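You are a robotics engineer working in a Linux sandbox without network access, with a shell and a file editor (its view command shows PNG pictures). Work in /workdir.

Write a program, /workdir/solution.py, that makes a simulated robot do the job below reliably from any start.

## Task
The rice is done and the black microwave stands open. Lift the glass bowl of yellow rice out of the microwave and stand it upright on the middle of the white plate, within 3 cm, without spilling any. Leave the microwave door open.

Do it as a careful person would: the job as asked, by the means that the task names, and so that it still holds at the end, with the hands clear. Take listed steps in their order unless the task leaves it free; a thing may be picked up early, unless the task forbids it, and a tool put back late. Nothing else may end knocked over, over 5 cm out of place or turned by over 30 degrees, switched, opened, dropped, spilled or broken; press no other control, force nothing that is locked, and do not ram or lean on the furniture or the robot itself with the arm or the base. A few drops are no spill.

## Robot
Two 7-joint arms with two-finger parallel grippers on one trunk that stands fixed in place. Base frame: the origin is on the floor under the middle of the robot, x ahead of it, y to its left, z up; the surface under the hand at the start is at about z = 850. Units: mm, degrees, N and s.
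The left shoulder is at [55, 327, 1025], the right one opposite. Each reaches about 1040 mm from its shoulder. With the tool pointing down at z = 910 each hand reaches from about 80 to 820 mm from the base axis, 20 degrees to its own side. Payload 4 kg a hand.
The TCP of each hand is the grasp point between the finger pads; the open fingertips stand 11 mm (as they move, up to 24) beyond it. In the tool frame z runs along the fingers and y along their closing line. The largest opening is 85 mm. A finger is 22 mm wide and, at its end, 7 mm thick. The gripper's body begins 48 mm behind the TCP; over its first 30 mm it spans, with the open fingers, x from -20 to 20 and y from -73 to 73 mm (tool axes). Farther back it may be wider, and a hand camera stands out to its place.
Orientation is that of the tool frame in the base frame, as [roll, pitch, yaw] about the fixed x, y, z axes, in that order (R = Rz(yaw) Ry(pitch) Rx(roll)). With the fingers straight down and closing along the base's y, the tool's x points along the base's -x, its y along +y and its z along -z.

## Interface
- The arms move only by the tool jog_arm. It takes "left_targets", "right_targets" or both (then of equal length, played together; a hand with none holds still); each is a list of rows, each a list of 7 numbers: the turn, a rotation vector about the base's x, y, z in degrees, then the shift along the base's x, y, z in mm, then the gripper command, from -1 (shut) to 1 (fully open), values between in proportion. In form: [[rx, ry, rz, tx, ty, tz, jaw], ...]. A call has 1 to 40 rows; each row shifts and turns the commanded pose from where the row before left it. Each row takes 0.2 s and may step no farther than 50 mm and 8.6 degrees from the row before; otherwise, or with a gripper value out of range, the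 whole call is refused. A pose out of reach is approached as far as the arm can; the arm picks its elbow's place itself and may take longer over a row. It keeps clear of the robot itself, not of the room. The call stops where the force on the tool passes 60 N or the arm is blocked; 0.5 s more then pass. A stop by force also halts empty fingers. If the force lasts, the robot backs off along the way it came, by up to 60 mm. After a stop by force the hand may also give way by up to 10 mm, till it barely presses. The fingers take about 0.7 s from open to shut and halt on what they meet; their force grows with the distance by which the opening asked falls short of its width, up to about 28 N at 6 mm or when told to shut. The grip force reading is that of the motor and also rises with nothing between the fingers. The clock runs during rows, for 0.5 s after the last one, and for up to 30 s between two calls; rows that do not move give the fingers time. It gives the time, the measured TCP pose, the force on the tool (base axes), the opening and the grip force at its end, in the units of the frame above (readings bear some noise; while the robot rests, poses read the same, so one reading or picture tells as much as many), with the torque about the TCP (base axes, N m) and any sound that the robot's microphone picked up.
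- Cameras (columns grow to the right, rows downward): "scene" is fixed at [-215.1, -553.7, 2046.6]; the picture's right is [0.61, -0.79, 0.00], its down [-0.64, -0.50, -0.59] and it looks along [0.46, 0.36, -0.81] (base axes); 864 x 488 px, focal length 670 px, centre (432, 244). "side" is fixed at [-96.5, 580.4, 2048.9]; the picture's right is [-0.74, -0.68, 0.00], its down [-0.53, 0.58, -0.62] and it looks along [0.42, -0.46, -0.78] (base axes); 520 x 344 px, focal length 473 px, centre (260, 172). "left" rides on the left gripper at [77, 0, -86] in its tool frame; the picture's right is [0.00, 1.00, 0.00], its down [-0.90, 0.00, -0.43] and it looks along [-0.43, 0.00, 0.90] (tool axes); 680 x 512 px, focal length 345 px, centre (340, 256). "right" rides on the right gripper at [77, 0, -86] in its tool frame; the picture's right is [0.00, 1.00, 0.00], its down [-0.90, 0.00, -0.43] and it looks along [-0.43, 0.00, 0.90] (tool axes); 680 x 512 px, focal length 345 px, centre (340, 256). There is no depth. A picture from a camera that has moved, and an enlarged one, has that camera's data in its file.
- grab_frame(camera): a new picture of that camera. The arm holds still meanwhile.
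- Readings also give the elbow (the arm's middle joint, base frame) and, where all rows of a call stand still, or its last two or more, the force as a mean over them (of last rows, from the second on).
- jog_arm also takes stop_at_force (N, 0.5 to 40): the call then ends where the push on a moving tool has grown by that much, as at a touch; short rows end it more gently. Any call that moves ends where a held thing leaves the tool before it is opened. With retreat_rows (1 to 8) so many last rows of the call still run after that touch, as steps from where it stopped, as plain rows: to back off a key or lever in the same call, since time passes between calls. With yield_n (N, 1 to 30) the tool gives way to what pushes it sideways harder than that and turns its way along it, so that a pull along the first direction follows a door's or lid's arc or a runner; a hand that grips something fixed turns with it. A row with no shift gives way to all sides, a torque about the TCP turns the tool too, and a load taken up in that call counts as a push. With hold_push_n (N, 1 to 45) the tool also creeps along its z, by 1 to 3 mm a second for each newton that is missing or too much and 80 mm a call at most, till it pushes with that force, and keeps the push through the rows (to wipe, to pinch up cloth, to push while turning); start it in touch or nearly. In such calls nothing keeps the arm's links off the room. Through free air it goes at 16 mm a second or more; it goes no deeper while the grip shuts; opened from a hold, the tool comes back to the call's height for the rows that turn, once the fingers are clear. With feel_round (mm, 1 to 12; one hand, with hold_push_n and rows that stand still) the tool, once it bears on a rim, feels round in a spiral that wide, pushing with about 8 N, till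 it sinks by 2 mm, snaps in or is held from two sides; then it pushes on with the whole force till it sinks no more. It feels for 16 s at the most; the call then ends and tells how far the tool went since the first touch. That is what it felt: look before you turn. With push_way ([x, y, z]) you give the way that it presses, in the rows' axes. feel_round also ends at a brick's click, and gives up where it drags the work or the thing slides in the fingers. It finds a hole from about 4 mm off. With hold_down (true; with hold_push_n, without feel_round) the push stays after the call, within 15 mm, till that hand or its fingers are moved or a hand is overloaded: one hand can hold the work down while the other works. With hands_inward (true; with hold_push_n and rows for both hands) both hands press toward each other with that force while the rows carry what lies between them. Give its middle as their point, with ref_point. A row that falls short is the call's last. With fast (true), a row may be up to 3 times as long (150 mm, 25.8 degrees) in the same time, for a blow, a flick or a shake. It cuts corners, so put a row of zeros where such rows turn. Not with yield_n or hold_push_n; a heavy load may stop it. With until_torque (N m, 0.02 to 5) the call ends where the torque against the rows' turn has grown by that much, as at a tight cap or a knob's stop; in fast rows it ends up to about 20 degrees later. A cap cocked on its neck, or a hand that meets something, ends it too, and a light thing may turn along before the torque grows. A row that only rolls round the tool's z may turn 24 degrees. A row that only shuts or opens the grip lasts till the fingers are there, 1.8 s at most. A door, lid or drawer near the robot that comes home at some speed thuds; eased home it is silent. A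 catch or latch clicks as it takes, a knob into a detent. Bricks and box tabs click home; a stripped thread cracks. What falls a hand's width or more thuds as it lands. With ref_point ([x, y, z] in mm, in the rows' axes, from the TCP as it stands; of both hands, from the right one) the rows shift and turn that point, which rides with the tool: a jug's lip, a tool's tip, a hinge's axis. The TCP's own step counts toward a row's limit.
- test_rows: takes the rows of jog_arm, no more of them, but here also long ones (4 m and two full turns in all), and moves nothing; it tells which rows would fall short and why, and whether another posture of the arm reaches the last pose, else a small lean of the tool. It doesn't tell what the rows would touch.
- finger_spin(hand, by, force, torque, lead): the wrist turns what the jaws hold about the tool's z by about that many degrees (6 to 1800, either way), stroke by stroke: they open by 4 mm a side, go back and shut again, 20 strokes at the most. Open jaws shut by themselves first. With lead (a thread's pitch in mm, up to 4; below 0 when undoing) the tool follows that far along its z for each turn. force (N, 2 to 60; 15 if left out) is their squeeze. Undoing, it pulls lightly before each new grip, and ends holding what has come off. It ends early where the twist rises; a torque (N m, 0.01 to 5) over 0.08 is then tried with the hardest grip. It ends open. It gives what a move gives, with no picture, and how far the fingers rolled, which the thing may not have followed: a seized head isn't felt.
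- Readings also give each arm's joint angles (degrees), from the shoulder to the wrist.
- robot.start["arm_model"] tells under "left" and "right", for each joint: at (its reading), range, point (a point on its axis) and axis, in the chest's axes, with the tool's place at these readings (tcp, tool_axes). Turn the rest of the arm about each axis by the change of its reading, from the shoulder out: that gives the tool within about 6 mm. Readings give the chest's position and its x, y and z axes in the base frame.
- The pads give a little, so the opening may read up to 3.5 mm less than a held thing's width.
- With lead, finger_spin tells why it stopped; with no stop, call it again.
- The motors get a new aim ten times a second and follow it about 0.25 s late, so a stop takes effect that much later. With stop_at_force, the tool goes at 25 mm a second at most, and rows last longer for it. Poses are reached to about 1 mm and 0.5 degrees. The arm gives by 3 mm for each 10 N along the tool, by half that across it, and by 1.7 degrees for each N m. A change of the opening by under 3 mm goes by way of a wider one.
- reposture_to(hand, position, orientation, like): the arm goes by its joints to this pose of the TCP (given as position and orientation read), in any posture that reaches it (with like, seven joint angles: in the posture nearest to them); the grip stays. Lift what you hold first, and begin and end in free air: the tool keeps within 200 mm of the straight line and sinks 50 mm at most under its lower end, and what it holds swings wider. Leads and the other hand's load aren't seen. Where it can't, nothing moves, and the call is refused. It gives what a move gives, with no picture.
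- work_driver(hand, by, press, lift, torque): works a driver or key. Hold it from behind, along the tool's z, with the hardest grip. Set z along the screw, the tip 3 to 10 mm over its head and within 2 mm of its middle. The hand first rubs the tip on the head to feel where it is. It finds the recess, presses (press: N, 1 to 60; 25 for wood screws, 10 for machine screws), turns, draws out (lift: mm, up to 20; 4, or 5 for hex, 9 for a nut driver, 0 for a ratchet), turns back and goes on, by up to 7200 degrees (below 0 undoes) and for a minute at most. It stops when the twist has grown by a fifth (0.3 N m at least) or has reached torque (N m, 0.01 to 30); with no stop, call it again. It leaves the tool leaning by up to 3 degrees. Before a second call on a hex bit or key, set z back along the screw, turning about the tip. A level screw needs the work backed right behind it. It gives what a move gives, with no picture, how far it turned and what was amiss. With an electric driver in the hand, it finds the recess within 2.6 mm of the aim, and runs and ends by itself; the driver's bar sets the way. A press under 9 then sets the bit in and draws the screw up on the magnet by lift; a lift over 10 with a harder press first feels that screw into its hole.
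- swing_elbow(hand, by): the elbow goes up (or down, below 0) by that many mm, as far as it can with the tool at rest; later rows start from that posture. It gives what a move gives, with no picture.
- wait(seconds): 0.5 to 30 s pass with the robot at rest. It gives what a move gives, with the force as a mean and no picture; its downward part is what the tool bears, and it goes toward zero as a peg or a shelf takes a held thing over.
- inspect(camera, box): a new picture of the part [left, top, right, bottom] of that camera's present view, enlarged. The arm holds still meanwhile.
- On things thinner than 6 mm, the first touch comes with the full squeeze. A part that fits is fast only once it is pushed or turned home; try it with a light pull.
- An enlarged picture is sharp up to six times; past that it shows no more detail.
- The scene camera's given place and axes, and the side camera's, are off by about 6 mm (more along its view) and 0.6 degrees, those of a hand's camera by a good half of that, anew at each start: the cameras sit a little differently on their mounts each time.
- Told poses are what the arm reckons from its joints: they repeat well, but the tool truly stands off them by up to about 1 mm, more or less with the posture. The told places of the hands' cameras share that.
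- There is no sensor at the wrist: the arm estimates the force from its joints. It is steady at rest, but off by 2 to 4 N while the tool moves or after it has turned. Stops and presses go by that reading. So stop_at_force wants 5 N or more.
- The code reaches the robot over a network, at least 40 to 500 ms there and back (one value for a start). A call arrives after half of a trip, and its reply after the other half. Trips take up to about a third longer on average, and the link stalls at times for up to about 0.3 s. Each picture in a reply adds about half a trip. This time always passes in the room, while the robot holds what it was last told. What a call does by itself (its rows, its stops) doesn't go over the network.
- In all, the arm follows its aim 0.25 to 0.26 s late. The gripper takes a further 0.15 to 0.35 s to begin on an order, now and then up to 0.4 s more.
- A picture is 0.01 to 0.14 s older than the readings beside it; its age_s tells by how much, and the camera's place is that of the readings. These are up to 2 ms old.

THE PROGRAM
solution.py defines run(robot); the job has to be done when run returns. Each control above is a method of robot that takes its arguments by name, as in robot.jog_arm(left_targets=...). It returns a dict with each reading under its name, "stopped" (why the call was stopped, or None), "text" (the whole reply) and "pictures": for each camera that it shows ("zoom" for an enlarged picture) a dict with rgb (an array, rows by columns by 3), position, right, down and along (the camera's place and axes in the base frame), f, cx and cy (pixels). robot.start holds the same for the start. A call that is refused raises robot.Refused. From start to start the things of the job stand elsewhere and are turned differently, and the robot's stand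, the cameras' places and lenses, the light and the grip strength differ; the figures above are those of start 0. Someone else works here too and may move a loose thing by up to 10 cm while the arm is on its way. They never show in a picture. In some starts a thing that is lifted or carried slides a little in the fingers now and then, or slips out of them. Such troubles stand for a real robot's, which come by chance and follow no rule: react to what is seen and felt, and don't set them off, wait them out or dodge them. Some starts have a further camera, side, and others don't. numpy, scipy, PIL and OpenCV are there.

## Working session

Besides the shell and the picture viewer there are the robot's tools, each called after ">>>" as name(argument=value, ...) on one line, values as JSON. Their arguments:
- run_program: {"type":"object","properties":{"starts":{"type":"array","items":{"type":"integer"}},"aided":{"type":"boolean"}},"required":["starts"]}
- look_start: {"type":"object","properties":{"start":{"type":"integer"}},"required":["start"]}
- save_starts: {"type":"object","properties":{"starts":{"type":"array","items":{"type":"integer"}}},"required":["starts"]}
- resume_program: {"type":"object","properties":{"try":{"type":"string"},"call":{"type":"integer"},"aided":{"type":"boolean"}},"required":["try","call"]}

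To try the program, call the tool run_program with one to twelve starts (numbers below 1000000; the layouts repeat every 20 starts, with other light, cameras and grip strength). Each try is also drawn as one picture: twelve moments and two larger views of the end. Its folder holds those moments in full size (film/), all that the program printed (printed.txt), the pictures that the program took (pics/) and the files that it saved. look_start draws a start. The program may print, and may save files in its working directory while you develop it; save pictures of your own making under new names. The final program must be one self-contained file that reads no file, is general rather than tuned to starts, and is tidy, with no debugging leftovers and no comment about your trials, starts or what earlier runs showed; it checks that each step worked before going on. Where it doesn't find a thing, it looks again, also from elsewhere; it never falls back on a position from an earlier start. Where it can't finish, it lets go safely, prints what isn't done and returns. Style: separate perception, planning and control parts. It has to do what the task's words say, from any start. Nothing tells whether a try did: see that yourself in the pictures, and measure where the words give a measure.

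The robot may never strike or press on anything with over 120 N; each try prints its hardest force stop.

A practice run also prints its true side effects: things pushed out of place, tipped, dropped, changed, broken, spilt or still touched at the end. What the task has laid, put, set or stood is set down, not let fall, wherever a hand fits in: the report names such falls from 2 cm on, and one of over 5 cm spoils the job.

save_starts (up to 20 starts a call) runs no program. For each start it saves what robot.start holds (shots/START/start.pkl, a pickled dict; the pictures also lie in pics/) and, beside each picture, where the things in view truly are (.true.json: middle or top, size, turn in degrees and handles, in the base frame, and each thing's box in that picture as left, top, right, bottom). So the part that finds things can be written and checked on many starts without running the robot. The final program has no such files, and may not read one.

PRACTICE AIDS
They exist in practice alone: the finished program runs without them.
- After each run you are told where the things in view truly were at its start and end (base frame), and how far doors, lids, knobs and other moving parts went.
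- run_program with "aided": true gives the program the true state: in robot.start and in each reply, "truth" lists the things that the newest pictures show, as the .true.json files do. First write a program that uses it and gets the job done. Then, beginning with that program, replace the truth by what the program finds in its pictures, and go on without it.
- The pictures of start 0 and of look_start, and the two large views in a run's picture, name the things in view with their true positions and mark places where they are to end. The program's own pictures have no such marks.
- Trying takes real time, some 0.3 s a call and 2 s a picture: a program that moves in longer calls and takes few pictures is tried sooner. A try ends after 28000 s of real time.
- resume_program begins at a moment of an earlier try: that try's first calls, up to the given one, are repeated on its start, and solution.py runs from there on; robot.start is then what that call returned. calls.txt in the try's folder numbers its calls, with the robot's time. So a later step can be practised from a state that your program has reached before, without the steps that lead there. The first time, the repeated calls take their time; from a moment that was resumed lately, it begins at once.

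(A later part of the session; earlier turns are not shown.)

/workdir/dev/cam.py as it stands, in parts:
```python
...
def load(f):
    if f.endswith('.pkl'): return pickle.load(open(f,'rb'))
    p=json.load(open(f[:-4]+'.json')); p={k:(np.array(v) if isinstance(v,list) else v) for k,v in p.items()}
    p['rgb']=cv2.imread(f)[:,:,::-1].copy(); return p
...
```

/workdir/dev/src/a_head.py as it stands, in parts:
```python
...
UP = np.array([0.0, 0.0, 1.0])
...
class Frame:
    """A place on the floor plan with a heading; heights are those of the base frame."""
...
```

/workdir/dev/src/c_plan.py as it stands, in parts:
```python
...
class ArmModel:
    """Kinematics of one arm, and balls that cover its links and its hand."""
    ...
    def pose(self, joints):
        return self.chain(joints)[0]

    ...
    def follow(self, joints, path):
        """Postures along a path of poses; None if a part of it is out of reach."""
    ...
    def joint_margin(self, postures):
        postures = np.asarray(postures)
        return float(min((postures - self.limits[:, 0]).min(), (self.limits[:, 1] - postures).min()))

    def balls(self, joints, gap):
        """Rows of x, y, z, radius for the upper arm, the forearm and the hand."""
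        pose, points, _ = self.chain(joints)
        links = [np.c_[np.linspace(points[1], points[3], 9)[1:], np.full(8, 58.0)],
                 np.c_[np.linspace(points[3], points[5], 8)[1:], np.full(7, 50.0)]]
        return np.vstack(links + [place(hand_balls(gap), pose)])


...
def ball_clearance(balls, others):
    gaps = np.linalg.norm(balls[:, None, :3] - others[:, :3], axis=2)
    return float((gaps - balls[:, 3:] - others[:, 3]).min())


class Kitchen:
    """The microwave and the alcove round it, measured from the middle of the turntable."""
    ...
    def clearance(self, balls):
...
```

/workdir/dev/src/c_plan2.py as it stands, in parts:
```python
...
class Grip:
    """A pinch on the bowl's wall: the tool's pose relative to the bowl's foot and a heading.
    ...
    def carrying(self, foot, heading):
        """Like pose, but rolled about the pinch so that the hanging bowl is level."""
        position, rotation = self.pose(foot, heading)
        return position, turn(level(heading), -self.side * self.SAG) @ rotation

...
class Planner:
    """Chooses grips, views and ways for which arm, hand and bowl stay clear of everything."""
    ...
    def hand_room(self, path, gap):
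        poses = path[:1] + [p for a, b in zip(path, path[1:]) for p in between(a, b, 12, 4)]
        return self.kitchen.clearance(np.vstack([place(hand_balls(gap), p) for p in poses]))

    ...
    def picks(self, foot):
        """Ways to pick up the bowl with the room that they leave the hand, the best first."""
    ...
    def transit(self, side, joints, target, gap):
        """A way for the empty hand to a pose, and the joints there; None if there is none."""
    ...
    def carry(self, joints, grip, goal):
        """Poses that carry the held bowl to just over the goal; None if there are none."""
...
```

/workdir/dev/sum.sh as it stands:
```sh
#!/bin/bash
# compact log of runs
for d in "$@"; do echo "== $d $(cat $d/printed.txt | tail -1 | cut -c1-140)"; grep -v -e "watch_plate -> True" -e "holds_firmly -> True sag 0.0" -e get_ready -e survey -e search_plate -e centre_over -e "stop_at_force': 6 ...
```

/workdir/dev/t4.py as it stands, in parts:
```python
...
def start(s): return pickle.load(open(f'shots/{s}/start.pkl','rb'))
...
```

>>> run_program(starts=[16,17,18,19,20,31,34,21])

```text
start 16: the program ran to its end; ended at 143 s after 84 calls; force stops 0; side effects: none; picture: runs/014_start16/film.png
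truly, at the start (base frame, mm): glass rice bowl middle [839.0, 243.0, 937.0], turned -90.0 degrees; side plate top [497.0, -337.0, 856.0], turned 79.0 degrees; microwave door middle [463.0, 468.0, 997.0], turned to 95.0 degrees (shut 0.0, open 100.0); microwave high power button middle [645.0, -47.0, 1043.0], slid to -0.0 (shut 0.0, open 1.0); microwave medium power button middle [645.0, -19.0, 1043.0], slid to -0.0 (shut 0.0, open 1.0); microwave 10 s button middle [645.0, -40.0, 994.0], slid to -0.0 (shut 0.0, open 1.0); microwave low power button middle [645.0, 9.0, 1043.0], slid to -0.0 (shut 0.0, open 1.0); microwave start button middle [645.0, -40.0, 961.0], slid to -0.0 (shut 0.0, open 1.0); microwave 1 min button middle [645.0, 2.0, 994.0], slid to -0.0 (shut 0.0, open 1.0); side plate middle [497.0, -337.0, 860.0], turned 79.0 degrees; microwave stop button middle [645.0, 2.0, 961.0], slid to -0.0 (shut 0.0, open 1.0)
truly, at the end (base frame, mm): glass rice bowl middle [495.0, -338.0, 884.0], turned -95.0 degrees; side plate top [497.0, -337.0, 856.0], turned 79.0 degrees; side plate middle [497.0, -337.0, 860.0], turned 79.0 degrees; mug middle [651.0, -537.0, 899.0], turned -90.0 degrees; microwave 10 s button middle [645.0, -39.0, 994.0], slid to -0.0 (shut 0.0, open 1.0); microwave high power button middle [645.0, -46.0, 1043.0], slid to -0.0 (shut 0.0, open 1.0); microwave start button middle [645.0, -39.0, 961.0], slid to -0.0 (shut 0.0, open 1.0); microwave medium power button middle [645.0, -18.0, 1043.0], slid to -0.0 (shut 0.0, open 1.0); microwave 1 min button middle [645.0, 3.0, 994.0], slid to -0.0 (shut 0.0, open 1.0); microwave stop button middle [645.0, 3.0, 961.0], slid to -0.0 (shut 0.0, open 1.0); microwave low power button middle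 [645.0, 10.0, 1043.0], slid to -0.0 (shut 0.0, open 1.0); counter mat middle [826.0, -394.0, 851.0], its own corners [[625.0, -93.0, 851.0], [627.0, -689.0, 851.0], [1029.0, -692.0, 851.0], [1027.0, -96.0, 851.0]], 100% lying open
truly, parts that move: microwave door turns from 0 (shut) to 100 (open) degrees: 95 at the start, 95 to 95 on the way, 95 at the end; microwave high power button slides from 0 (shut) to 1 (open) mm: -0 at the start, -0 to -0 on the way, -0 at the end; microwave medium power button slides from 0 (shut) to 1 (open) mm: -0 at the start, -0 to -0 on the way, -0 at the end; microwave 10 s button slides from 0 (shut) to 1 (open) mm: -0 at the start, -0 to -0 on the way, -0 at the end; microwave low power button slides from 0 (shut) to 1 (open) mm: -0 at the start, -0 to -0 on the way, -0 at the end; microwave start button slides from 0 (shut) to 1 (open) mm: -0 at the start, -0 to -0 on the way, -0 at the end; microwave 1 min button slides from 0 (shut) to 1 (open) mm: -0 at the start, -0 to -0 on the way, -0 at the end; microwave stop button slides from 0 (shut) to 1 (open) mm: -0 at the start, -0 to -0 on the way, -0 at the end
Done: the bowl stands on the plate, 2 mm from its middle.

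start 17: the program ran to its end; ended at 101 s after 66 calls; force stops 0; side effects: none; picture: runs/014_start17/film.png
truly, at the start (base frame, mm): glass rice bowl middle [789.0, 293.0, 937.0], turned -90.0 degrees; side plate top [420.0, -363.0, 856.0], turned -100.0 degrees; microwave door middle [413.0, 518.0, 997.0], turned to 95.0 degrees (shut 0.0, open 100.0); microwave high power button middle [595.0, 3.0, 1043.0], slid to -0.0 (shut 0.0, open 1.0); microwave 10 s button middle [595.0, 10.0, 994.0], slid to -0.0 (shut 0.0, open 1.0); microwave start button middle [595.0, 10.0, 961.0], slid to -0.0 (shut 0.0, open 1.0); side plate middle [420.0, -363.0, 860.0], turned -100.0 degrees
truly, at the end (base frame, mm): glass rice bowl middle [420.0, -363.0, 884.0], turned -134.0 degrees; side plate top [420.0, -363.0, 856.0], turned -100.0 degrees; side plate middle [420.0, -363.0, 860.0], turned -100.0 degrees; mug middle [601.0, -487.0, 899.0], turned -90.0 degrees; microwave start button middle [595.0, 10.0, 961.0], slid to -0.0 (shut 0.0, open 1.0); microwave stop button middle [595.0, 52.0, 961.0], slid to -0.0 (shut 0.0, open 1.0); counter mat middle [775.0, -345.0, 851.0], its own corners [[575.0, -44.0, 851.0], [577.0, -639.0, 851.0], [979.0, -642.0, 851.0], [977.0, -46.0, 851.0]], 100% lying open
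truly, parts that move: microwave door turns from 0 (shut) to 100 (open) degrees: 95 at the start, 95 to 95 on the way, 95 at the end; microwave high power button slides from 0 (shut) to 1 (open) mm: -0 at the start, -0 to -0 on the way, -0 at the end; microwave 10 s button slides from 0 (shut) to 1 (open) mm: -0 at the start, -0 to -0 on the way, -0 at the end; microwave start button slides from 0 (shut) to 1 (open) mm: -0 at the start, -0 to -0 on the way, -0 at the end; microwave low power button slides from 0 (shut) to 1 (open) mm: -0 at the start, -0 to -0 on the way, -0 at the end; microwave medium power button slides from 0 (shut) to 1 (open) mm: -0 at the start, -0 to -0 on the way, -0 at the end; microwave 1 min button slides from 0 (shut) to 1 (open) mm: -0 at the start, -0 to -0 on the way, -0 at the end; microwave stop button slides from 0 (shut) to 1 (open) mm: -0 at the start, -0 to -0 on the way, -0 at the end
Done: the bowl stands on the plate, 1 mm from its middle.

start 18: the program ran to its end; ended at 111 s after 74 calls; force stops 0; side effects: none; picture: runs/014_start18/film.png
truly, at the start (base frame, mm): glass rice bowl middle [789.0, 243.0, 937.0], turned -90.0 degrees; side plate top [565.0, -254.0, 857.0], turned 109.0 degrees; microwave low power button middle [595.0, 9.0, 1043.0], slid to -0.0 (shut 0.0, open 1.0); microwave medium power button middle [595.0, -19.0, 1043.0], slid to -0.0 (shut 0.0, open 1.0); microwave 1 min button middle [595.0, 2.0, 994.0], slid to -0.0 (shut 0.0, open 1.0); microwave high power button middle [595.0, -47.0, 1043.0], slid to -0.0 (shut 0.0, open 1.0); microwave stop button middle [595.0, 2.0, 961.0], slid to -0.0 (shut 0.0, open 1.0); microwave 10 s button middle [595.0, -40.0, 994.0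], slid to -0.0 (shut 0.0, open 1.0); microwave start button middle [595.0, -40.0, 961.0], slid to -0.0 (shut 0.0, open 1.0); microwave door middle [413.0, 468.0, 997.0], turned to 95.0 degrees (shut 0.0, open 100.0)
truly, at the end (base frame, mm): glass rice bowl middle [561.0, -259.0, 885.0], turned -77.0 degrees; side plate top [565.0, -254.0, 857.0], turned 109.0 degrees; microwave 10 s button middle [595.0, -40.0, 994.0], slid to -0.0 (shut 0.0, open 1.0); side plate middle [565.0, -254.0, 861.0], turned 109.0 degrees; microwave high power button middle [595.0, -47.0, 1043.0], slid to -0.0 (shut 0.0, open 1.0); microwave start button middle [595.0, -40.0, 961.0], slid to -0.0 (shut 0.0, open 1.0); microwave medium power button middle [595.0, -19.0, 1043.0], slid to -0.0 (shut 0.0, open 1.0); microwave 1 min button middle [595.0, 2.0, 994.0], slid to -0.0 (shut 0.0, open 1.0); microwave stop button middle [595.0, 2.0, 961.0], slid to -0.0 (shut 0.0, open 1.0); microwave low power button middle [595.0, 9.0, 1043.0], slid to -0.0 (shut 0.0, open 1.0); mug middle [600.0, -538.0, 899.0], turned -90.0 degrees; counter mat middle [775.0, -395.0, 851.0], its own corners [[575.0, -94.0, 851.0], [577.0, -689.0, 851.0], [979.0, -692.0, 851.0], [977.0, -96.0, 851.0]], 100% lying open
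truly, parts that move: microwave low power button slides from 0 (shut) to 1 (open) mm: -0 at the start, -0 to -0 on the way, -0 at the end; microwave medium power button slides from 0 (shut) to 1 (open) mm: -0 at the start, -0 to -0 on the way, -0 at the end; microwave 1 min button slides from 0 (shut) to 1 (open) mm: -0 at the start, -0 to -0 on the way, -0 at the end; microwave high power button slides from 0 (shut) to 1 (open) mm: -0 at the start, -0 to -0 on the way, -0 at the end; microwave stop button slides from 0 (shut) to 1 (open) mm: -0 at the start, -0 to -0 on the way, -0 at the end; microwave 10 s button slides from 0 (shut) to 1 (open) mm: -0 at the start, -0 to -0 on the way, -0 at the end; microwave start button slides from 0 (shut) to 1 (open) mm: -0 at the start, -0 to -0 on the way, -0 at the end; microwave door turns from 0 (shut) to 100 (open) degrees: 95 at the start, 95 to 95 on the way, 95 at the end
Done: the bowl stands on the plate, 6 mm from its middle.

start 19: the program ran to its end; ended at 98 s after 65 calls; force stops 0; side effects: none; picture: runs/014_start19/film.png
truly, at the start (base frame, mm): glass rice bowl middle [689.0, 293.0, 937.0], turned -90.0 degrees; side plate top [318.0, -284.0, 856.0], turned 15.0 degrees; mug middle [501.0, -487.0, 899.0], turned -90.0 degrees; microwave door middle [313.0, 518.0, 997.0], turned to 95.0 degrees (shut 0.0, open 100.0); counter mat middle [676.0, -344.0, 851.0], its own corners [[475.0, -43.0, 851.0], [477.0, -639.0, 851.0], [879.0, -642.0, 851.0], [877.0, -46.0, 851.0]], 100% lying open; side plate middle [318.0, -284.0, 860.0], turned 15.0 degrees; microwave low power button middle [495.0, 59.0, 1043.0], slid to -0.0 (shut 0.0, open 1.0); microwave 1 min button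 middle [495.0, 52.0, 994.0], slid to -0.0 (shut 0.0, open 1.0); microwave stop button middle [495.0, 52.0, 961.0], slid to -0.0 (shut 0.0, open 1.0); glass turntable middle [689.0, 293.0, 910.0], turned -90.0 degrees; turntable carrier middle [689.0, 293.0, 899.0], turned to -0.0 degrees (shut 0.0, open 90.0); microwave medium power button middle [495.0, 31.0, 1043.0], slid to -0.0 (shut 0.0, open 1.0); microwave high power button middle [495.0, 3.0, 1043.0], slid to -0.0 (shut 0.0, open 1.0); microwave 10 s button middle [495.0, 10.0, 994.0], slid to -0.0 (shut 0.0, open 1.0); microwave start button middle [495.0, 10.0, 961.0], slid to -0.0 (shut 0.0, open 1.0); microwave middle [681.0, 244.0, 990.0], turned -90.0 degrees
truly, at the end (base frame, mm): glass rice bowl middle [317.0, -286.0, 884.0], turned -140.0 degrees; side plate top [318.0, -284.0, 856.0], turned 15.0 degrees; side plate middle [318.0, -284.0, 860.0], turned 15.0 degrees; microwave 10 s button middle [495.0, 11.0, 994.0], slid to -0.0 (shut 0.0, open 1.0); microwave high power button middle [495.0, 4.0, 1043.0], slid to -0.0 (shut 0.0, open 1.0); microwave start button middle [495.0, 11.0, 961.0], slid to -0.0 (shut 0.0, open 1.0); mug middle [501.0, -487.0, 899.0], turned -90.0 degrees; microwave medium power button middle [495.0, 32.0, 1043.0], slid to -0.0 (shut 0.0, open 1.0); microwave 1 min button middle [495.0, 53.0, 994.0], slid to -0.0 (shut 0.0, open 1.0); microwave stop button middle [495.0, 53.0, 961.0], slid to -0.0 (shut 0.0, open 1.0); microwave low power button middle [495.0, 60.0, 1043.0], slid to -0.0 (shut 0.0, open 1.0); torn sachet corner middle [238.0, -35.0, 639.0], turned -86.0 degrees
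truly, parts that move: microwave door turns from 0 (shut) to 100 (open) degrees: 95 at the start, 95 to 95 on the way, 95 at the end; microwave low power button slides from 0 (shut) to 1 (open) mm: -0 at the start, -0 to -0 on the way, -0 at the end; microwave 1 min button slides from 0 (shut) to 1 (open) mm: -0 at the start, -0 to -0 on the way, -0 at the end; microwave stop button slides from 0 (shut) to 1 (open) mm: -0 at the start, -0 to -0 on the way, -0 at the end; turntable carrier turns from 0 (shut) to 90 (open) degrees: -0 at the start, -0 to -0 on the way, 0 at the end; microwave medium power button slides from 0 (shut) to 1 (open) mm: -0 at the start, -0 to -0 on the way, -0 at the end; microwave high power button slides from 0 (shut) to 1 (open) mm: -0 at the start, -0 to -0 on the way, -0 at the end; microwave 10 s button slides from 0 (shut) to 1 (open) mm: -0 at the start, -0 to -0 on the way, -0 at the end
Done: the bowl stands on the plate, 1 mm from its middle.

start 20: the program ran to its end; ended at 101 s after 58 calls; force stops 0; side effects: none; picture: runs/014_start20/film.png
truly, at the start (base frame, mm): side plate top [322.0, -385.0, 856.0], turned 87.0 degrees; mug middle [501.0, -487.0, 899.0], turned -90.0 degrees; microwave door middle [313.0, 518.0, 997.0], turned to 95.0 degrees (shut 0.0, open 100.0); counter mat middle [676.0, -344.0, 851.0], its own corners [[475.0, -43.0, 851.0], [477.0, -639.0, 851.0], [879.0, -642.0, 851.0], [877.0, -46.0, 851.0]], 100% lying open; side plate middle [322.0, -385.0, 860.0], turned 87.0 degrees; microwave low power button middle [495.0, 59.0, 1043.0], slid to -0.0 (shut 0.0, open 1.0); microwave 1 min button middle [495.0, 52.0, 994.0], slid to -0.0 (shut 0.0, open 1.0); microwave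 stop button middle [495.0, 52.0, 961.0], slid to -0.0 (shut 0.0, open 1.0); glass turntable middle [689.0, 293.0, 910.0], turned -90.0 degrees; turntable carrier middle [689.0, 293.0, 899.0], turned to -0.0 degrees (shut 0.0, open 90.0); microwave medium power button middle [495.0, 31.0, 1043.0], slid to -0.0 (shut 0.0, open 1.0); microwave high power button middle [495.0, 3.0, 1043.0], slid to -0.0 (shut 0.0, open 1.0); microwave 10 s button middle [495.0, 10.0, 994.0], slid to -0.0 (shut 0.0, open 1.0); microwave start button middle [495.0, 10.0, 961.0], slid to -0.0 (shut 0.0, open 1.0); microwave middle [681.0, 244.0, 990.0], turned -90.0 degrees
truly, at the end (base frame, mm): glass rice bowl middle [348.0, -222.0, 878.0], turned -117.0 degrees; side plate top [322.0, -385.0, 856.0], turned 87.0 degrees; side plate middle [322.0, -385.0, 860.0], turned 87.0 degrees; mug middle [501.0, -487.0, 899.0], turned -90.0 degrees; microwave 10 s button middle [495.0, 11.0, 994.0], slid to -0.0 (shut 0.0, open 1.0); microwave high power button middle [495.0, 4.0, 1043.0], slid to -0.0 (shut 0.0, open 1.0); microwave start button middle [495.0, 11.0, 961.0], slid to -0.0 (shut 0.0, open 1.0); microwave medium power button middle [495.0, 32.0, 1043.0], slid to -0.0 (shut 0.0, open 1.0); microwave 1 min button middle [495.0, 53.0, 994.0], slid to -0.0 (shut 0.0, open 1.0); microwave stop button middle [495.0, 53.0, 961.0], slid to -0.0 (shut 0.0, open 1.0); microwave low power button middle [495.0, 60.0, 1043.0], slid to -0.0 (shut 0.0, open 1.0)
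truly, parts that move: microwave door turns from 0 (shut) to 100 (open) degrees: 95 at the start, 95 to 95 on the way, 95 at the end; microwave low power button slides from 0 (shut) to 1 (open) mm: -0 at the start, -0 to -0 on the way, -0 at the end; microwave 1 min button slides from 0 (shut) to 1 (open) mm: -0 at the start, -0 to -0 on the way, -0 at the end; microwave stop button slides from 0 (shut) to 1 (open) mm: -0 at the start, -0 to -0 on the way, -0 at the end; turntable carrier turns from 0 (shut) to 90 (open) degrees: -0 at the start, -0 to -0 on the way, 0 at the end; microwave medium power button slides from 0 (shut) to 1 (open) mm: -0 at the start, -0 to -0 on the way, -0 at the end; microwave high power button slides from 0 (shut) to 1 (open) mm: -0 at the start, -0 to -0 on the way, -0 at the end; microwave 10 s button slides from 0 (shut) to 1 (open) mm: -0 at the start, -0 to -0 on the way, -0 at the end
Not done: the bowl does not stand on the middle of the plate (the hand has no room to take the bowl).

start 31: the program ran to its end; ended at 154 s after 82 calls; force stops 0; side effects: none; picture: runs/014_start31/film.png
truly, at the start (base frame, mm): glass rice bowl middle [889.0, 193.0, 937.0], turned -90.0 degrees; side plate top [614.0, -354.0, 856.0], turned 7.0 degrees; microwave high power button middle [695.0, -97.0, 1043.0], slid to -0.0 (shut 0.0, open 1.0); microwave door middle [513.0, 418.0, 997.0], turned to 95.0 degrees (shut 0.0, open 100.0); microwave medium power button middle [695.0, -69.0, 1043.0], slid to -0.0 (shut 0.0, open 1.0); microwave 10 s button middle [695.0, -90.0, 994.0], slid to -0.0 (shut 0.0, open 1.0); microwave low power button middle [695.0, -41.0, 1043.0], slid to -0.0 (shut 0.0, open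 1.0); microwave start button middle [695.0, -90.0, 961.0], slid to -0.0 (shut 0.0, open 1.0); microwave 1 min button middle [695.0, -48.0, 994.0], slid to -0.0 (shut 0.0, open 1.0); side plate middle [614.0, -354.0, 860.0], turned 7.0 degrees; microwave stop button middle [695.0, -48.0, 961.0], slid to -0.0 (shut 0.0, open 1.0)
truly, at the end (base frame, mm): glass rice bowl middle [608.0, -362.0, 884.0], turned -77.0 degrees; side plate top [614.0, -354.0, 856.0], turned 7.0 degrees; side plate middle [614.0, -354.0, 860.0], turned 7.0 degrees; microwave 10 s button middle [695.0, -90.0, 994.0], slid to -0.0 (shut 0.0, open 1.0); microwave high power button middle [695.0, -97.0, 1043.0], slid to -0.0 (shut 0.0, open 1.0); microwave start button middle [695.0, -90.0, 961.0], slid to -0.0 (shut 0.0, open 1.0); mug middle [701.0, -587.0, 899.0], turned -90.0 degrees; microwave medium power button middle [695.0, -69.0, 1043.0], slid to -0.0 (shut 0.0, open 1.0); microwave 1 min button middle [695.0, -48.0, 994.0], slid to -0.0 (shut 0.0, open 1.0); microwave stop button middle [695.0, -48.0, 961.0], slid to -0.0 (shut 0.0, open 1.0); microwave low power button middle [695.0, -41.0, 1043.0], slid to -0.0 (shut 0.0, open 1.0); counter mat middle [875.0, -445.0, 851.0], its own corners [[675.0, -144.0, 851.0], [677.0, -739.0, 851.0], [1079.0, -742.0, 851.0], [1077.0, -146.0, 851.0]], 100% lying open
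truly, parts that move: microwave high power button slides from 0 (shut) to 1 (open) mm: -0 at the start, -0 to -0 on the way, -0 at the end; microwave door turns from 0 (shut) to 100 (open) degrees: 95 at the start, 95 to 95 on the way, 95 at the end; microwave medium power button slides from 0 (shut) to 1 (open) mm: -0 at the start, -0 to -0 on the way, -0 at the end; microwave 10 s button slides from 0 (shut) to 1 (open) mm: -0 at the start, -0 to -0 on the way, -0 at the end; microwave low power button slides from 0 (shut) to 1 (open) mm: -0 at the start, -0 to -0 on the way, -0 at the end; microwave start button slides from 0 (shut) to 1 (open) mm: -0 at the start, -0 to -0 on the way, -0 at the end; microwave 1 min button slides from 0 (shut) to 1 (open) mm: -0 at the start, -0 to -0 on the way, -0 at the end; microwave stop button slides from 0 (shut) to 1 (open) mm: -0 at the start, -0 to -0 on the way, -0 at the end
Done: the bowl stands on the plate, 9 mm from its middle.

start 34: the program ran to its end; ended at 95 s after 55 calls; force stops 0; side effects: none; picture: runs/014_start34/film.png
truly, at the start (base frame, mm): glass rice bowl middle [789.0, 193.0, 937.0], turned -90.0 degrees; side plate top [492.0, -297.0, 856.0], turned 95.0 degrees; microwave high power button middle [595.0, -97.0, 1043.0], slid to -0.0 (shut 0.0, open 1.0); microwave medium power button middle [595.0, -69.0, 1043.0], slid to -0.0 (shut 0.0, open 1.0); microwave low power button middle [595.0, -41.0, 1043.0], slid to -0.0 (shut 0.0, open 1.0); microwave 10 s button middle [595.0, -90.0, 994.0], slid to -0.0 (shut 0.0, open 1.0); microwave 1 min button middle [595.0, -48.0, 994.0], slid to -0.0 (shut 0.0, open 1.0); microwave start button middle [595.0, -90.0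, 961.0], slid to -0.0 (shut 0.0, open 1.0); microwave door middle [413.0, 418.0, 997.0], turned to 95.0 degrees (shut 0.0, open 100.0); microwave stop button middle [595.0, -48.0, 961.0], slid to -0.0 (shut 0.0, open 1.0); side plate middle [492.0, -297.0, 860.0], turned 95.0 degrees
truly, at the end (base frame, mm): glass rice bowl middle [492.0, -300.0, 884.0], turned -136.0 degrees; side plate top [492.0, -297.0, 856.0], turned 95.0 degrees; side plate middle [492.0, -297.0, 860.0], turned 95.0 degrees; microwave 10 s button middle [595.0, -90.0, 994.0], slid to -0.0 (shut 0.0, open 1.0); microwave start button middle [595.0, -90.0, 961.0], slid to -0.0 (shut 0.0, open 1.0); microwave high power button middle [595.0, -97.0, 1043.0], slid to -0.0 (shut 0.0, open 1.0); microwave medium power button middle [595.0, -69.0, 1043.0], slid to -0.0 (shut 0.0, open 1.0); microwave 1 min button middle [595.0, -48.0, 994.0], slid to -0.0 (shut 0.0, open 1.0); microwave stop button middle [595.0, -48.0, 961.0], slid to -0.0 (shut 0.0, open 1.0); microwave low power button middle [595.0, -41.0, 1043.0], slid to -0.0 (shut 0.0, open 1.0); mug middle [601.0, -587.0, 899.0], turned -90.0 degrees; torn sachet corner middle [338.0, -135.0, 639.0], turned -86.0 degrees; counter mat middle [775.0, -445.0, 851.0], its own corners [[575.0, -144.0, 851.0], [577.0, -739.0, 851.0], [979.0, -742.0, 851.0], [977.0, -146.0, 851.0]], 100% lying open
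truly, parts that move: microwave high power button slides from 0 (shut) to 1 (open) mm: -0 at the start, -0 to -0 on the way, -0 at the end; microwave medium power button slides from 0 (shut) to 1 (open) mm: -0 at the start, -0 to -0 on the way, -0 at the end; microwave low power button slides from 0 (shut) to 1 (open) mm: -0 at the start, -0 to -0 on the way, -0 at the end; microwave 10 s button slides from 0 (shut) to 1 (open) mm: -0 at the start, -0 to -0 on the way, -0 at the end; microwave 1 min button slides from 0 (shut) to 1 (open) mm: -0 at the start, -0 to -0 on the way, -0 at the end; microwave start button slides from 0 (shut) to 1 (open) mm: -0 at the start, -0 to -0 on the way, -0 at the end; microwave door turns from 0 (shut) to 100 (open) degrees: 95 at the start, 95 to 95 on the way, 95 at the end; microwave stop button slides from 0 (shut) to 1 (open) mm: -0 at the start, -0 to -0 on the way, -0 at the end
Done: the bowl stands on the plate, 4 mm from its middle.

start 21: the program ran to its end; ended at 134 s after 103 calls; force stops 0; side effects: none; picture: runs/014_start21/film.png
truly, at the start (base frame, mm): side plate top [297.0, -319.0, 856.0], turned -89.0 degrees; mug middle [501.0, -487.0, 899.0], turned -90.0 degrees; microwave door middle [313.0, 518.0, 997.0], turned to 95.0 degrees (shut 0.0, open 100.0); counter mat middle [676.0, -344.0, 851.0], its own corners [[475.0, -43.0, 851.0], [477.0, -639.0, 851.0], [879.0, -642.0, 851.0], [877.0, -46.0, 851.0]], 100% lying open; side plate middle [297.0, -319.0, 860.0], turned -89.0 degrees; glass turntable middle [689.0, 293.0, 910.0], turned -90.0 degrees; turntable carrier middle [689.0, 293.0, 899.0], turned to -0.0 degrees (shut 0.0, open 90.0); microwave high power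 button middle [495.0, 3.0, 1043.0], slid to -0.0 (shut 0.0, open 1.0); microwave 10 s button middle [495.0, 10.0, 994.0], slid to -0.0 (shut 0.0, open 1.0); microwave start button middle [495.0, 10.0, 961.0], slid to -0.0 (shut 0.0, open 1.0); microwave middle [681.0, 244.0, 990.0], turned -90.0 degrees
truly, at the end (base frame, mm): glass rice bowl middle [295.0, -318.0, 884.0], turned -115.0 degrees; side plate top [297.0, -319.0, 856.0], turned -89.0 degrees; side plate middle [297.0, -319.0, 860.0], turned -89.0 degrees; mug middle [501.0, -487.0, 899.0], turned -90.0 degrees; microwave high power button middle [495.0, 3.0, 1043.0], slid to -0.0 (shut 0.0, open 1.0); microwave 10 s button middle [495.0, 10.0, 994.0], slid to -0.0 (shut 0.0, open 1.0); microwave start button middle [495.0, 10.0, 961.0], slid to -0.0 (shut 0.0, open 1.0); microwave medium power button middle [495.0, 31.0, 1043.0], slid to -0.0 (shut 0.0, open 1.0); microwave 1 min button middle [495.0, 52.0, 994.0], slid to -0.0 (shut 0.0, open 1.0); microwave stop button middle [495.0, 52.0, 961.0], slid to -0.0 (shut 0.0, open 1.0); microwave low power button middle [495.0, 59.0, 1043.0], slid to -0.0 (shut 0.0, open 1.0)
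truly, parts that move: microwave door turns from 0 (shut) to 100 (open) degrees: 95 at the start, 95 to 95 on the way, 95 at the end; turntable carrier turns from 0 (shut) to 90 (open) degrees: -0 at the start, -0 to -0 on the way, -0 at the end; microwave high power button slides from 0 (shut) to 1 (open) mm: -0 at the start, -0 to -0 on the way, -0 at the end; microwave 10 s button slides from 0 (shut) to 1 (open) mm: -0 at the start, -0 to -0 on the way, -0 at the end; microwave start button slides from 0 (shut) to 1 (open) mm: -0 at the start, -0 to -0 on the way, -0 at the end; microwave low power button slides from 0 (shut) to 1 (open) mm: -0 at the start, -0 to -0 on the way, -0 at the end; microwave medium power button slides from 0 (shut) to 1 (open) mm: -0 at the start, -0 to -0 on the way, -0 at the end; microwave 1 min button slides from 0 (shut) to 1 (open) mm: -0 at the start, -0 to -0 on the way, -0 at the end
Done: the bowl stands on the plate, 2 mm from its middle.
```

```bash
cd /workdir; cp -r dev/src dev/src_run014; dev/sum.sh runs/014_start{16,17,18,19,20,31,34,21}
```

```text
== runs/014_start16 Done: the bowl stands on the plate, 2 mm from its middle.
57.4 #6 b[849.6, 242.4, 908];61.6 #7 b[839.4, 241.0, 908];64.6 #8 b[839.8, 241.9, 908];69.3 #9 b[839.7, 241.3, 908];77.5 #9 pick_up -> True foot [839.7, 241.3, 908] h4 dip26 side1 sw30 gap 6.9;82.2 #10 move -> False left {} [648.5, 281.1, 997.2] row 11 (left hand): the held thing left the tool; the commanded pose is ;86.9 #10 let_go -> [672.6, 227.5, 850];86.9 #12 b[754.6, 240.0, 908];90.7 #13 b[752.0, 238.9, 908];92.9 #14 b[753.8, 240.0, 908];97.8 #15 b[754.7, 239.8, 908];105.2 #15 pick_up -> True foot [754.7, 239.8, 908] h9 dip28.5 side1 sw15 gap 7.1;142.1 #31 let_go -> [494.1, -341.2, 856];142.1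 #33 b[496.3, -340.7, 856];

== runs/014_start17 Done: the bowl stands on the plate, 1 mm from its middle.
51.5 #6 b[793.0, 296.1, 908];55.0 #7 b[786.2, 293.9, 908];57.5 #8 b[790.2, 294.6, 908];62.1 #9 b[789.9, 293.9, 908];69.1 #9 pick_up -> True foot [789.9, 293.9, 908] h20 dip28.5 side1 sw15 gap 6.8;101.1 #25 let_go -> [415.7, -361.4, 856];101.1 #27 b[419.8, -362.7, 856];

== runs/014_start18 Done: the bowl stands on the plate, 6 mm from its middle.
36.4 #6 b[809.5, 245.3, 908];39.9 #7 b[804.8, 244.2, 908];42.6 #8 b[796.1, 242.4, 908];46.6 #9 b[793.8, 241.8, 908];53.6 #9 pick_up -> True foot [793.8, 241.8, 908] h10 dip26 side1 sw30 gap 6.4;61.5 #13 hf False sag 2.4 gap 4.4/6.4;70.6 #13 let_go -> [488.5, 122.7, 850];70.6 #15 b[493.9, 126.2, 850];74.8 #16 b[495.5, 126.0, 850];76.3 #17 b[494.6, 126.1, 850];79.9 #18 b[494.5, 126.8, 850];86.5 #18 pick_up -> True foot [494.5, 126.8, 850] h10 dip45 side1 sw0 gap 6.4;110.8 #29 let_go -> [553.3, -258.0, 856];110.8 #31 b[559.8, -257.7, 856];

== runs/014_start19 Done: the bowl stands on the plate, 1 mm from its middle.
46.2 #6 b[701.3, 297.0, 908];50.4 #7 b[699.5, 298.2, 908];53.4 #8 b[693.5, 295.0, 908];57.5 #9 b[691.6, 294.1, 908];64.6 #9 pick_up -> True foot [691.6, 294.1, 908] h25 dip26 side1 sw15 gap 6.3;97.7 #23 let_go -> [312.0, -282.0, 856];97.7 #25 b[317.7, -283.7, 856];

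== runs/014_start20 Not done: the bowl does not stand on the middle of the plate (the hand has no room to take the bowl).
45.2 #6 b[694.8, 296.0, 908];49.5 #7 b[684.0, 293.2, 908];52.9 #8 b[687.2, 294.0, 908];58.0 #9 b[687.5, 293.2, 908];66.0 #9 pick_up -> True foot [687.5, 293.2, 908] h25 dip26 side1 sw15 gap 5.9;72.2 #11 hf True sag 0.2 gap 5.9/5.9;79.5 #15 hf True sag 0.4 gap 5.9/5.9;83.4 #17 hf True sag 1.2 gap 5.3/5.9;87.3 #19 hf False sag 3.2 gap 5.3/5.9;99.3 #19 let_go -> [340.7, -219.3, 850];99.3 #21 b[353.5, -221.1, 850];

== runs/014_start31 Done: the bowl stands on the plate, 9 mm from its middle.
62.2 #6 b[892.7, 192.1, 908];66.7 #7 b[891.0, 192.4, 908];69.8 #8 b[890.6, 192.6, 908];74.7 #9 b[890.0, 192.4, 908];82.7 #9 pick_up -> True foot [890.0, 192.4, 908] h20 dip28.5 side1 sw0 gap 6.7;87.8 #10 move -> False left {} [698.2, 182.7, 994.9] row 11 (left hand): the held thing left the tool; the commanded pose is ;92.7 #10 let_go -> [726.2, 131.0, 850];92.7 #12 b[824.0, 168.6, 908];97.0 #13 b[825.5, 167.5, 908];99.3 #14 b[823.5, 167.8, 908];104.3 #15 b[823.7, 168.3, 908];112.1 #15 pick_up -> True foot [823.7, 168.3, 908] h0 dip28.5 side1 sw0 gap 6.7;126.5 #21 hf True sag 0.3 gap 6.3/6.7;152.8 #29 let_go -> [603.5, -361.6, 856];152.8 #31 b[608.7, -360.5, 856];

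== runs/014_start34 Done: the bowl stands on the plate, 4 mm from its middle.
41.6 #6 b[784.6, 192.2, 908];45.2 #7 b[780.7, 189.5, 908];48.2 #8 b[783.0, 190.5, 908];53.1 #9 b[786.3, 191.1, 908];60.9 #9 pick_up -> True foot [786.3, 191.1, 908] h25 dip28.5 side1 sw0 gap 5.4;94.1 #21 let_go -> [487.4, -297.3, 856];94.1 #23 b[493.6, -300.9, 856];

== runs/014_start21 Done: the bowl stands on the plate, 2 mm from its middle.
37.5 #6 b[691.8, 290.5, 908];40.8 #7 b[685.1, 286.8, 908];43.4 #8 b[688.7, 289.9, 908];47.7 #9 b[689.2, 289.9, 908];54.4 #9 pick_up -> True foot [689.2, 289.9, 908] h25 dip28.5 side1 sw15 gap 6.8;59.5 #11 hf False sag 7.4 gap 4.0/6.8;67.6 #11 let_go -> [438.1, 173.1, 850];67.6 #13 b[449.3, 177.5, 850];70.5 #14 b[451.5, 178.5, 850];71.9 #15 b[450.2, 177.9, 850];75.3 #16 b[451.0, 178.0, 850];81.9 #16 pick_up -> True foot [451.0, 178.0, 850] h30 dip45 side1 sw0 gap 7.2;86.4 #19 hf False sag 13.6 gap 4.8/7.2;94.1 #19 let_go -> [384.9, 132.4, 850];94.1 #21 b[391.4, 134.5, 850];97.2 #22 b[390.2, 135.5, 850];98.6 #23 b[390.8, 135.2, 850];102.0 #24 b[389.7, 135.0, 850];108.4 #24 pick_up -> True foot [389.7, 135.0, 850] h30 dip45 side1 sw0 gap 7.2;119.5 #33 hf True sag 1.7 gap 5.6/7.2;121.0 #35 hf True sag 0.6 gap 5.6/7.2;134.1 #37 let_go -> [283.9, -310.0, 856];134.1 #39 b[298.5, -318.4, 856];
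```

```bash
cd /workdir; cat dev/t5.py | head -40; cat > dev/t21.py <<'E'
import sys,pickle,numpy as np
exec(''.join(open(f'dev/src/{n}.py').read() for n in 'a_head b_see c_plan c_plan2'.split()))
K=Kitchen(Frame(0,0)); K.MAST=K.MAST+9999; P=Planner({},K)
for X,Y in ((0,0),(-60,-20),(-80,0),(-75,-30)):
    foot=np.array([X,Y,908.]); print('bowl',X,Y)
    for depth in (18,24,28):
        row=[]
        for dip in (26,28,30,32,34,36,38,40,43,46):
            g=Grip(dip,depth,1)
            best=max((min(P.hand_room([g.pose(foot,h)],37),P.hand_room([g.carrying(foot+7*UP,h)],7)+4),h) for h in range(-10,41,5))
            row.append(f'{dip}:{best[0]:.0f}')
        print('  depth',depth,' '.join(row))
E
python3 dev/t21.py
```

```text
import pickle,sys,time,json,glob
for f in ('a_head','c_plan','c_plan2'): exec(open(f'dev/src/{f}.py').read())
np.set_printoptions(precision=0,suppress=True,linewidth=200)
from overlay import BOWL
def plate(s):
    for f in glob.glob(f'shots/{s}/pics/*.true.json'):
        for t in json.load(open(f))['things']:
            if t['name']=='side plate' and 'centre' in t: return np.array(t['centre'])
    return np.array([BOWL[s][0]-300,BOWL[s][1]-500,860.])
if __name__=='__main__':
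 for s in range(20):
    st=pickle.load(open(f'shots/{s}/start.pkl','rb'))
    K=Kitchen(Frame(*BOWL[s])); A={h:ArmModel(st,h) for h in('left','right')}; P=Planner(A,K)
    g=plate(s); t=time.time()
    J=dict(READY_JOINTS); w=P.plate_view(J,g)
    if w is None: print(s,'no view'); continue
    r0,J=P.room('right',J,w,85); print('   view',f'{r0:.0f}',J['right'],w[-1][0],f'{bearing(w[-1][1][:,2]):.0f}')
    pk=P.pick(J,np.array([*BOWL[s],908.]),g)
    if pk is None: print(s,BOWL[s],g,'NONE',f'{time.time()-t:.1f}'); continue
    r1,J1=P.room('left',J,pk.approach+pk.entry,37); r2,J2=P.room('left',J1,pk.lift+pk.exit,7); c=P.carry(J2,pk.grip,g); r3,J3=P.room('left',J2,c,7)
    print(s,BOWL[s],g,f'{time.time()-t:.1f}s h{pk.heading} sw{pk.swing} dip{pk.grip.dip} side{pk.grip.side} rooms {r1:.0f} {r2:.0f} {r3:.0f} hend {pk.grip.heading(c[-1]):.0f}',J2['left'],J3['left'])
bowl 0 0
  depth 18 26:5 28:10 30:5 32:-1 34:-7 36:-13 38:-18 40:-24 43:-33 46:-40
  depth 24 26:-1 28:4 30:8 32:3 34:-4 36:-10 38:-17 40:-23 43:-32 46:-39
  depth 28 26:-5 28:-0 30:5 32:6 34:-1 36:-7 38:-14 40:-20 43:-29 46:-37
bowl -60 -20
  depth 18 26:27 28:23 30:20 32:16 34:12 36:9 38:6 40:3 43:-0 46:-3
  depth 24 26:28 28:28 30:24 32:20 34:17 36:14 38:11 40:9 43:5 46:3
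  depth 28 26:24 28:24 30:24 32:24 34:20 36:18 38:15 40:13 43:9 46:5
bowl -80 0
  depth 18 26:31 28:29 30:26 32:24 34:23 36:21 38:18 40:15 43:10 46:6
  depth 24 26:28 28:28 30:25 32:23 34:20 36:19 38:17 40:15 43:11 46:6
  depth 28 26:24 28:24 30:24 32:23 34:21 36:18 38:16 40:14 43:13 46:9
bowl -75 -30
  depth 18 26:34 28:31 30:28 32:24 34:21 36:17 38:14 40:10 43:5 46:1
  depth 24 26:28 28:28 30:28 32:26 34:23 36:19 38:16 40:12 43:8 46:5
  depth 28 26:24 28:24 30:24 32:24 34:23 36:21 38:18 40:16 43:12 46:7
```

```bash
cd /workdir; cat > dev/t22.py <<'E'
import sys,pickle,numpy as np
exec(''.join(open(f'dev/src/{n}.py').read() for n in 'a_head b_see c_plan c_plan2'.split()))
np.set_printoptions(precision=0,suppress=True,linewidth=200)
st=pickle.load(open('shots/0/start.pkl','rb')); A={h:ArmModel(st,h) for h in('left','right')}
d=pickle.load(open('runs/014_start20/21_pic_left.pkl','rb')); r=d['reading']; J={s:np.array(r[s+'_joint angles']) for s in A}
print(J,A['left'].limits.T,r['left_position'],r['right_position'])
K=Kitchen(Frame(689,293)); P=Planner(A,K); foot=np.array([353.5,-221,850]); goal=np.array([322,-385,856.])
for pick,room in P.picks(foot)[:30]:
    way,there=P.transit('left',J,pick.approach[0],37)
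    if way is None: print(pick.heading,pick.grip.side,round(room),'no transit',round(P.room('left',J,pick.approach[:1],37)[0],0)); continue
    ri,t2=P.room('left',there,pick.approach[1:]+pick.entry,37); ro,t3=P.room('left',t2,pick.lift,7)
    print(pick.heading,pick.grip.side,round(room),round(ri),round(ro),bool(P.carry(t3,pick.grip,goal)),t3['left'])
E
python3 dev/t22.py
```

```text
{'left': array([ 88.,  47., -22.,  83.,  68.,  99.,  27.]), 'right': array([-16.,  -8.,  22., 108., -11.,  81., -81.])} [[-175. -126. -175.    2. -175. -117. -175.]
 [ 175.  126.  175.  145.  175.  117.  175.]] [232.2, -155.4, 988.7] [293.0, -436.0, 1082.5]
-70 1 12 no transit -9.0
-60 1 12 no transit -9.0
-50 1 12 no transit -9.0
-40 1 12 no transit -8.0
-30 1 12 no transit -7.0
-20 1 12 no transit -5.0
-10 1 12 no transit 2.0
0 1 12 no transit -1.0
10 1 12 no transit -19.0
20 1 12 no transit -71.0
30 1 12 no transit -97.0
40 1 12 no transit -105.0
50 1 12 no transit -inf
60 1 12 no transit -inf
-70 -1 12 no transit -40.0
-60 -1 12 no transit -29.0
-50 -1 12 no transit -26.0
-40 -1 12 no transit -17.0
-30 -1 12 no transit -10.0
-20 -1 12 no transit -6.0
-10 -1 12 no transit -22.0
0 -1 12 no transit -74.0
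10 -1 12 no transit -97.0
20 -1 12 no transit -inf
30 -1 12 no transit -inf
40 -1 12 no transit -inf
50 -1 12 no transit -inf
60 -1 12 no transit -inf
```

```bash
cd /workdir; cat >> dev/t22.py <<'E'
print()
oth=A['right'].balls(J['right'],85)
print('now',K.clearance(A['left'].balls(J['left'],37)),ball_clearance(A['left'].balls(J['left'],37),oth))
for pick,room in P.picks(foot)[:12:2]:
    ps=A['left'].follow(J['left'],pick.approach[:1]); b=A['left'].balls(ps[-1],37)
    gaps=np.linalg.norm(b[:,None,:3]-oth[:,:3],axis=2)-b[:,3:]-oth[:,3]; i,j=np.unravel_index(gaps.argmin(),gaps.shape)
    print(pick.heading,round(A['left'].joint_margin(ps)),round(K.clearance(b)),round(gaps.min()),b[i],oth[j],ps[-1])
E
python3 dev/t22.py | tail -7
```

```text
now -5.032435676303024 48.09175648234748
-70 22 76 272 [ 366. -155. 1002.    0.] [ 259. -397. 1063.    0.] [ 37.  15. -10. 116. 115. -16.  64.]
-50 23 117 233 [ 257. -128. 1061.    0.] [  52. -333. 1077.   58.] [ 38.  14. -30. 121.  81.  17.  73.]
-30 22 71 179 [ 146. -101. 1080.   13.] [  52. -333. 1077.   58.] [ 54.  20. -34. 114.  75.  48.  54.]
-10 22 37 96 [ 117. -179. 1080.   13.] [  52. -333. 1077.   58.] [ 68.  30. -32.  98.  66.  72.  43.]
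10 20 49 1 [  43. -220. 1224.   50.] [  32. -328. 1233.   58.] [ 77.  42. -28.  75.  59.  91.  38.]
30 7 49 -77 [  61. -326. 1224.   50.] [  32. -328. 1233.   58.] [ 83.  57. -22.  42.  55. 110.  39.]
```

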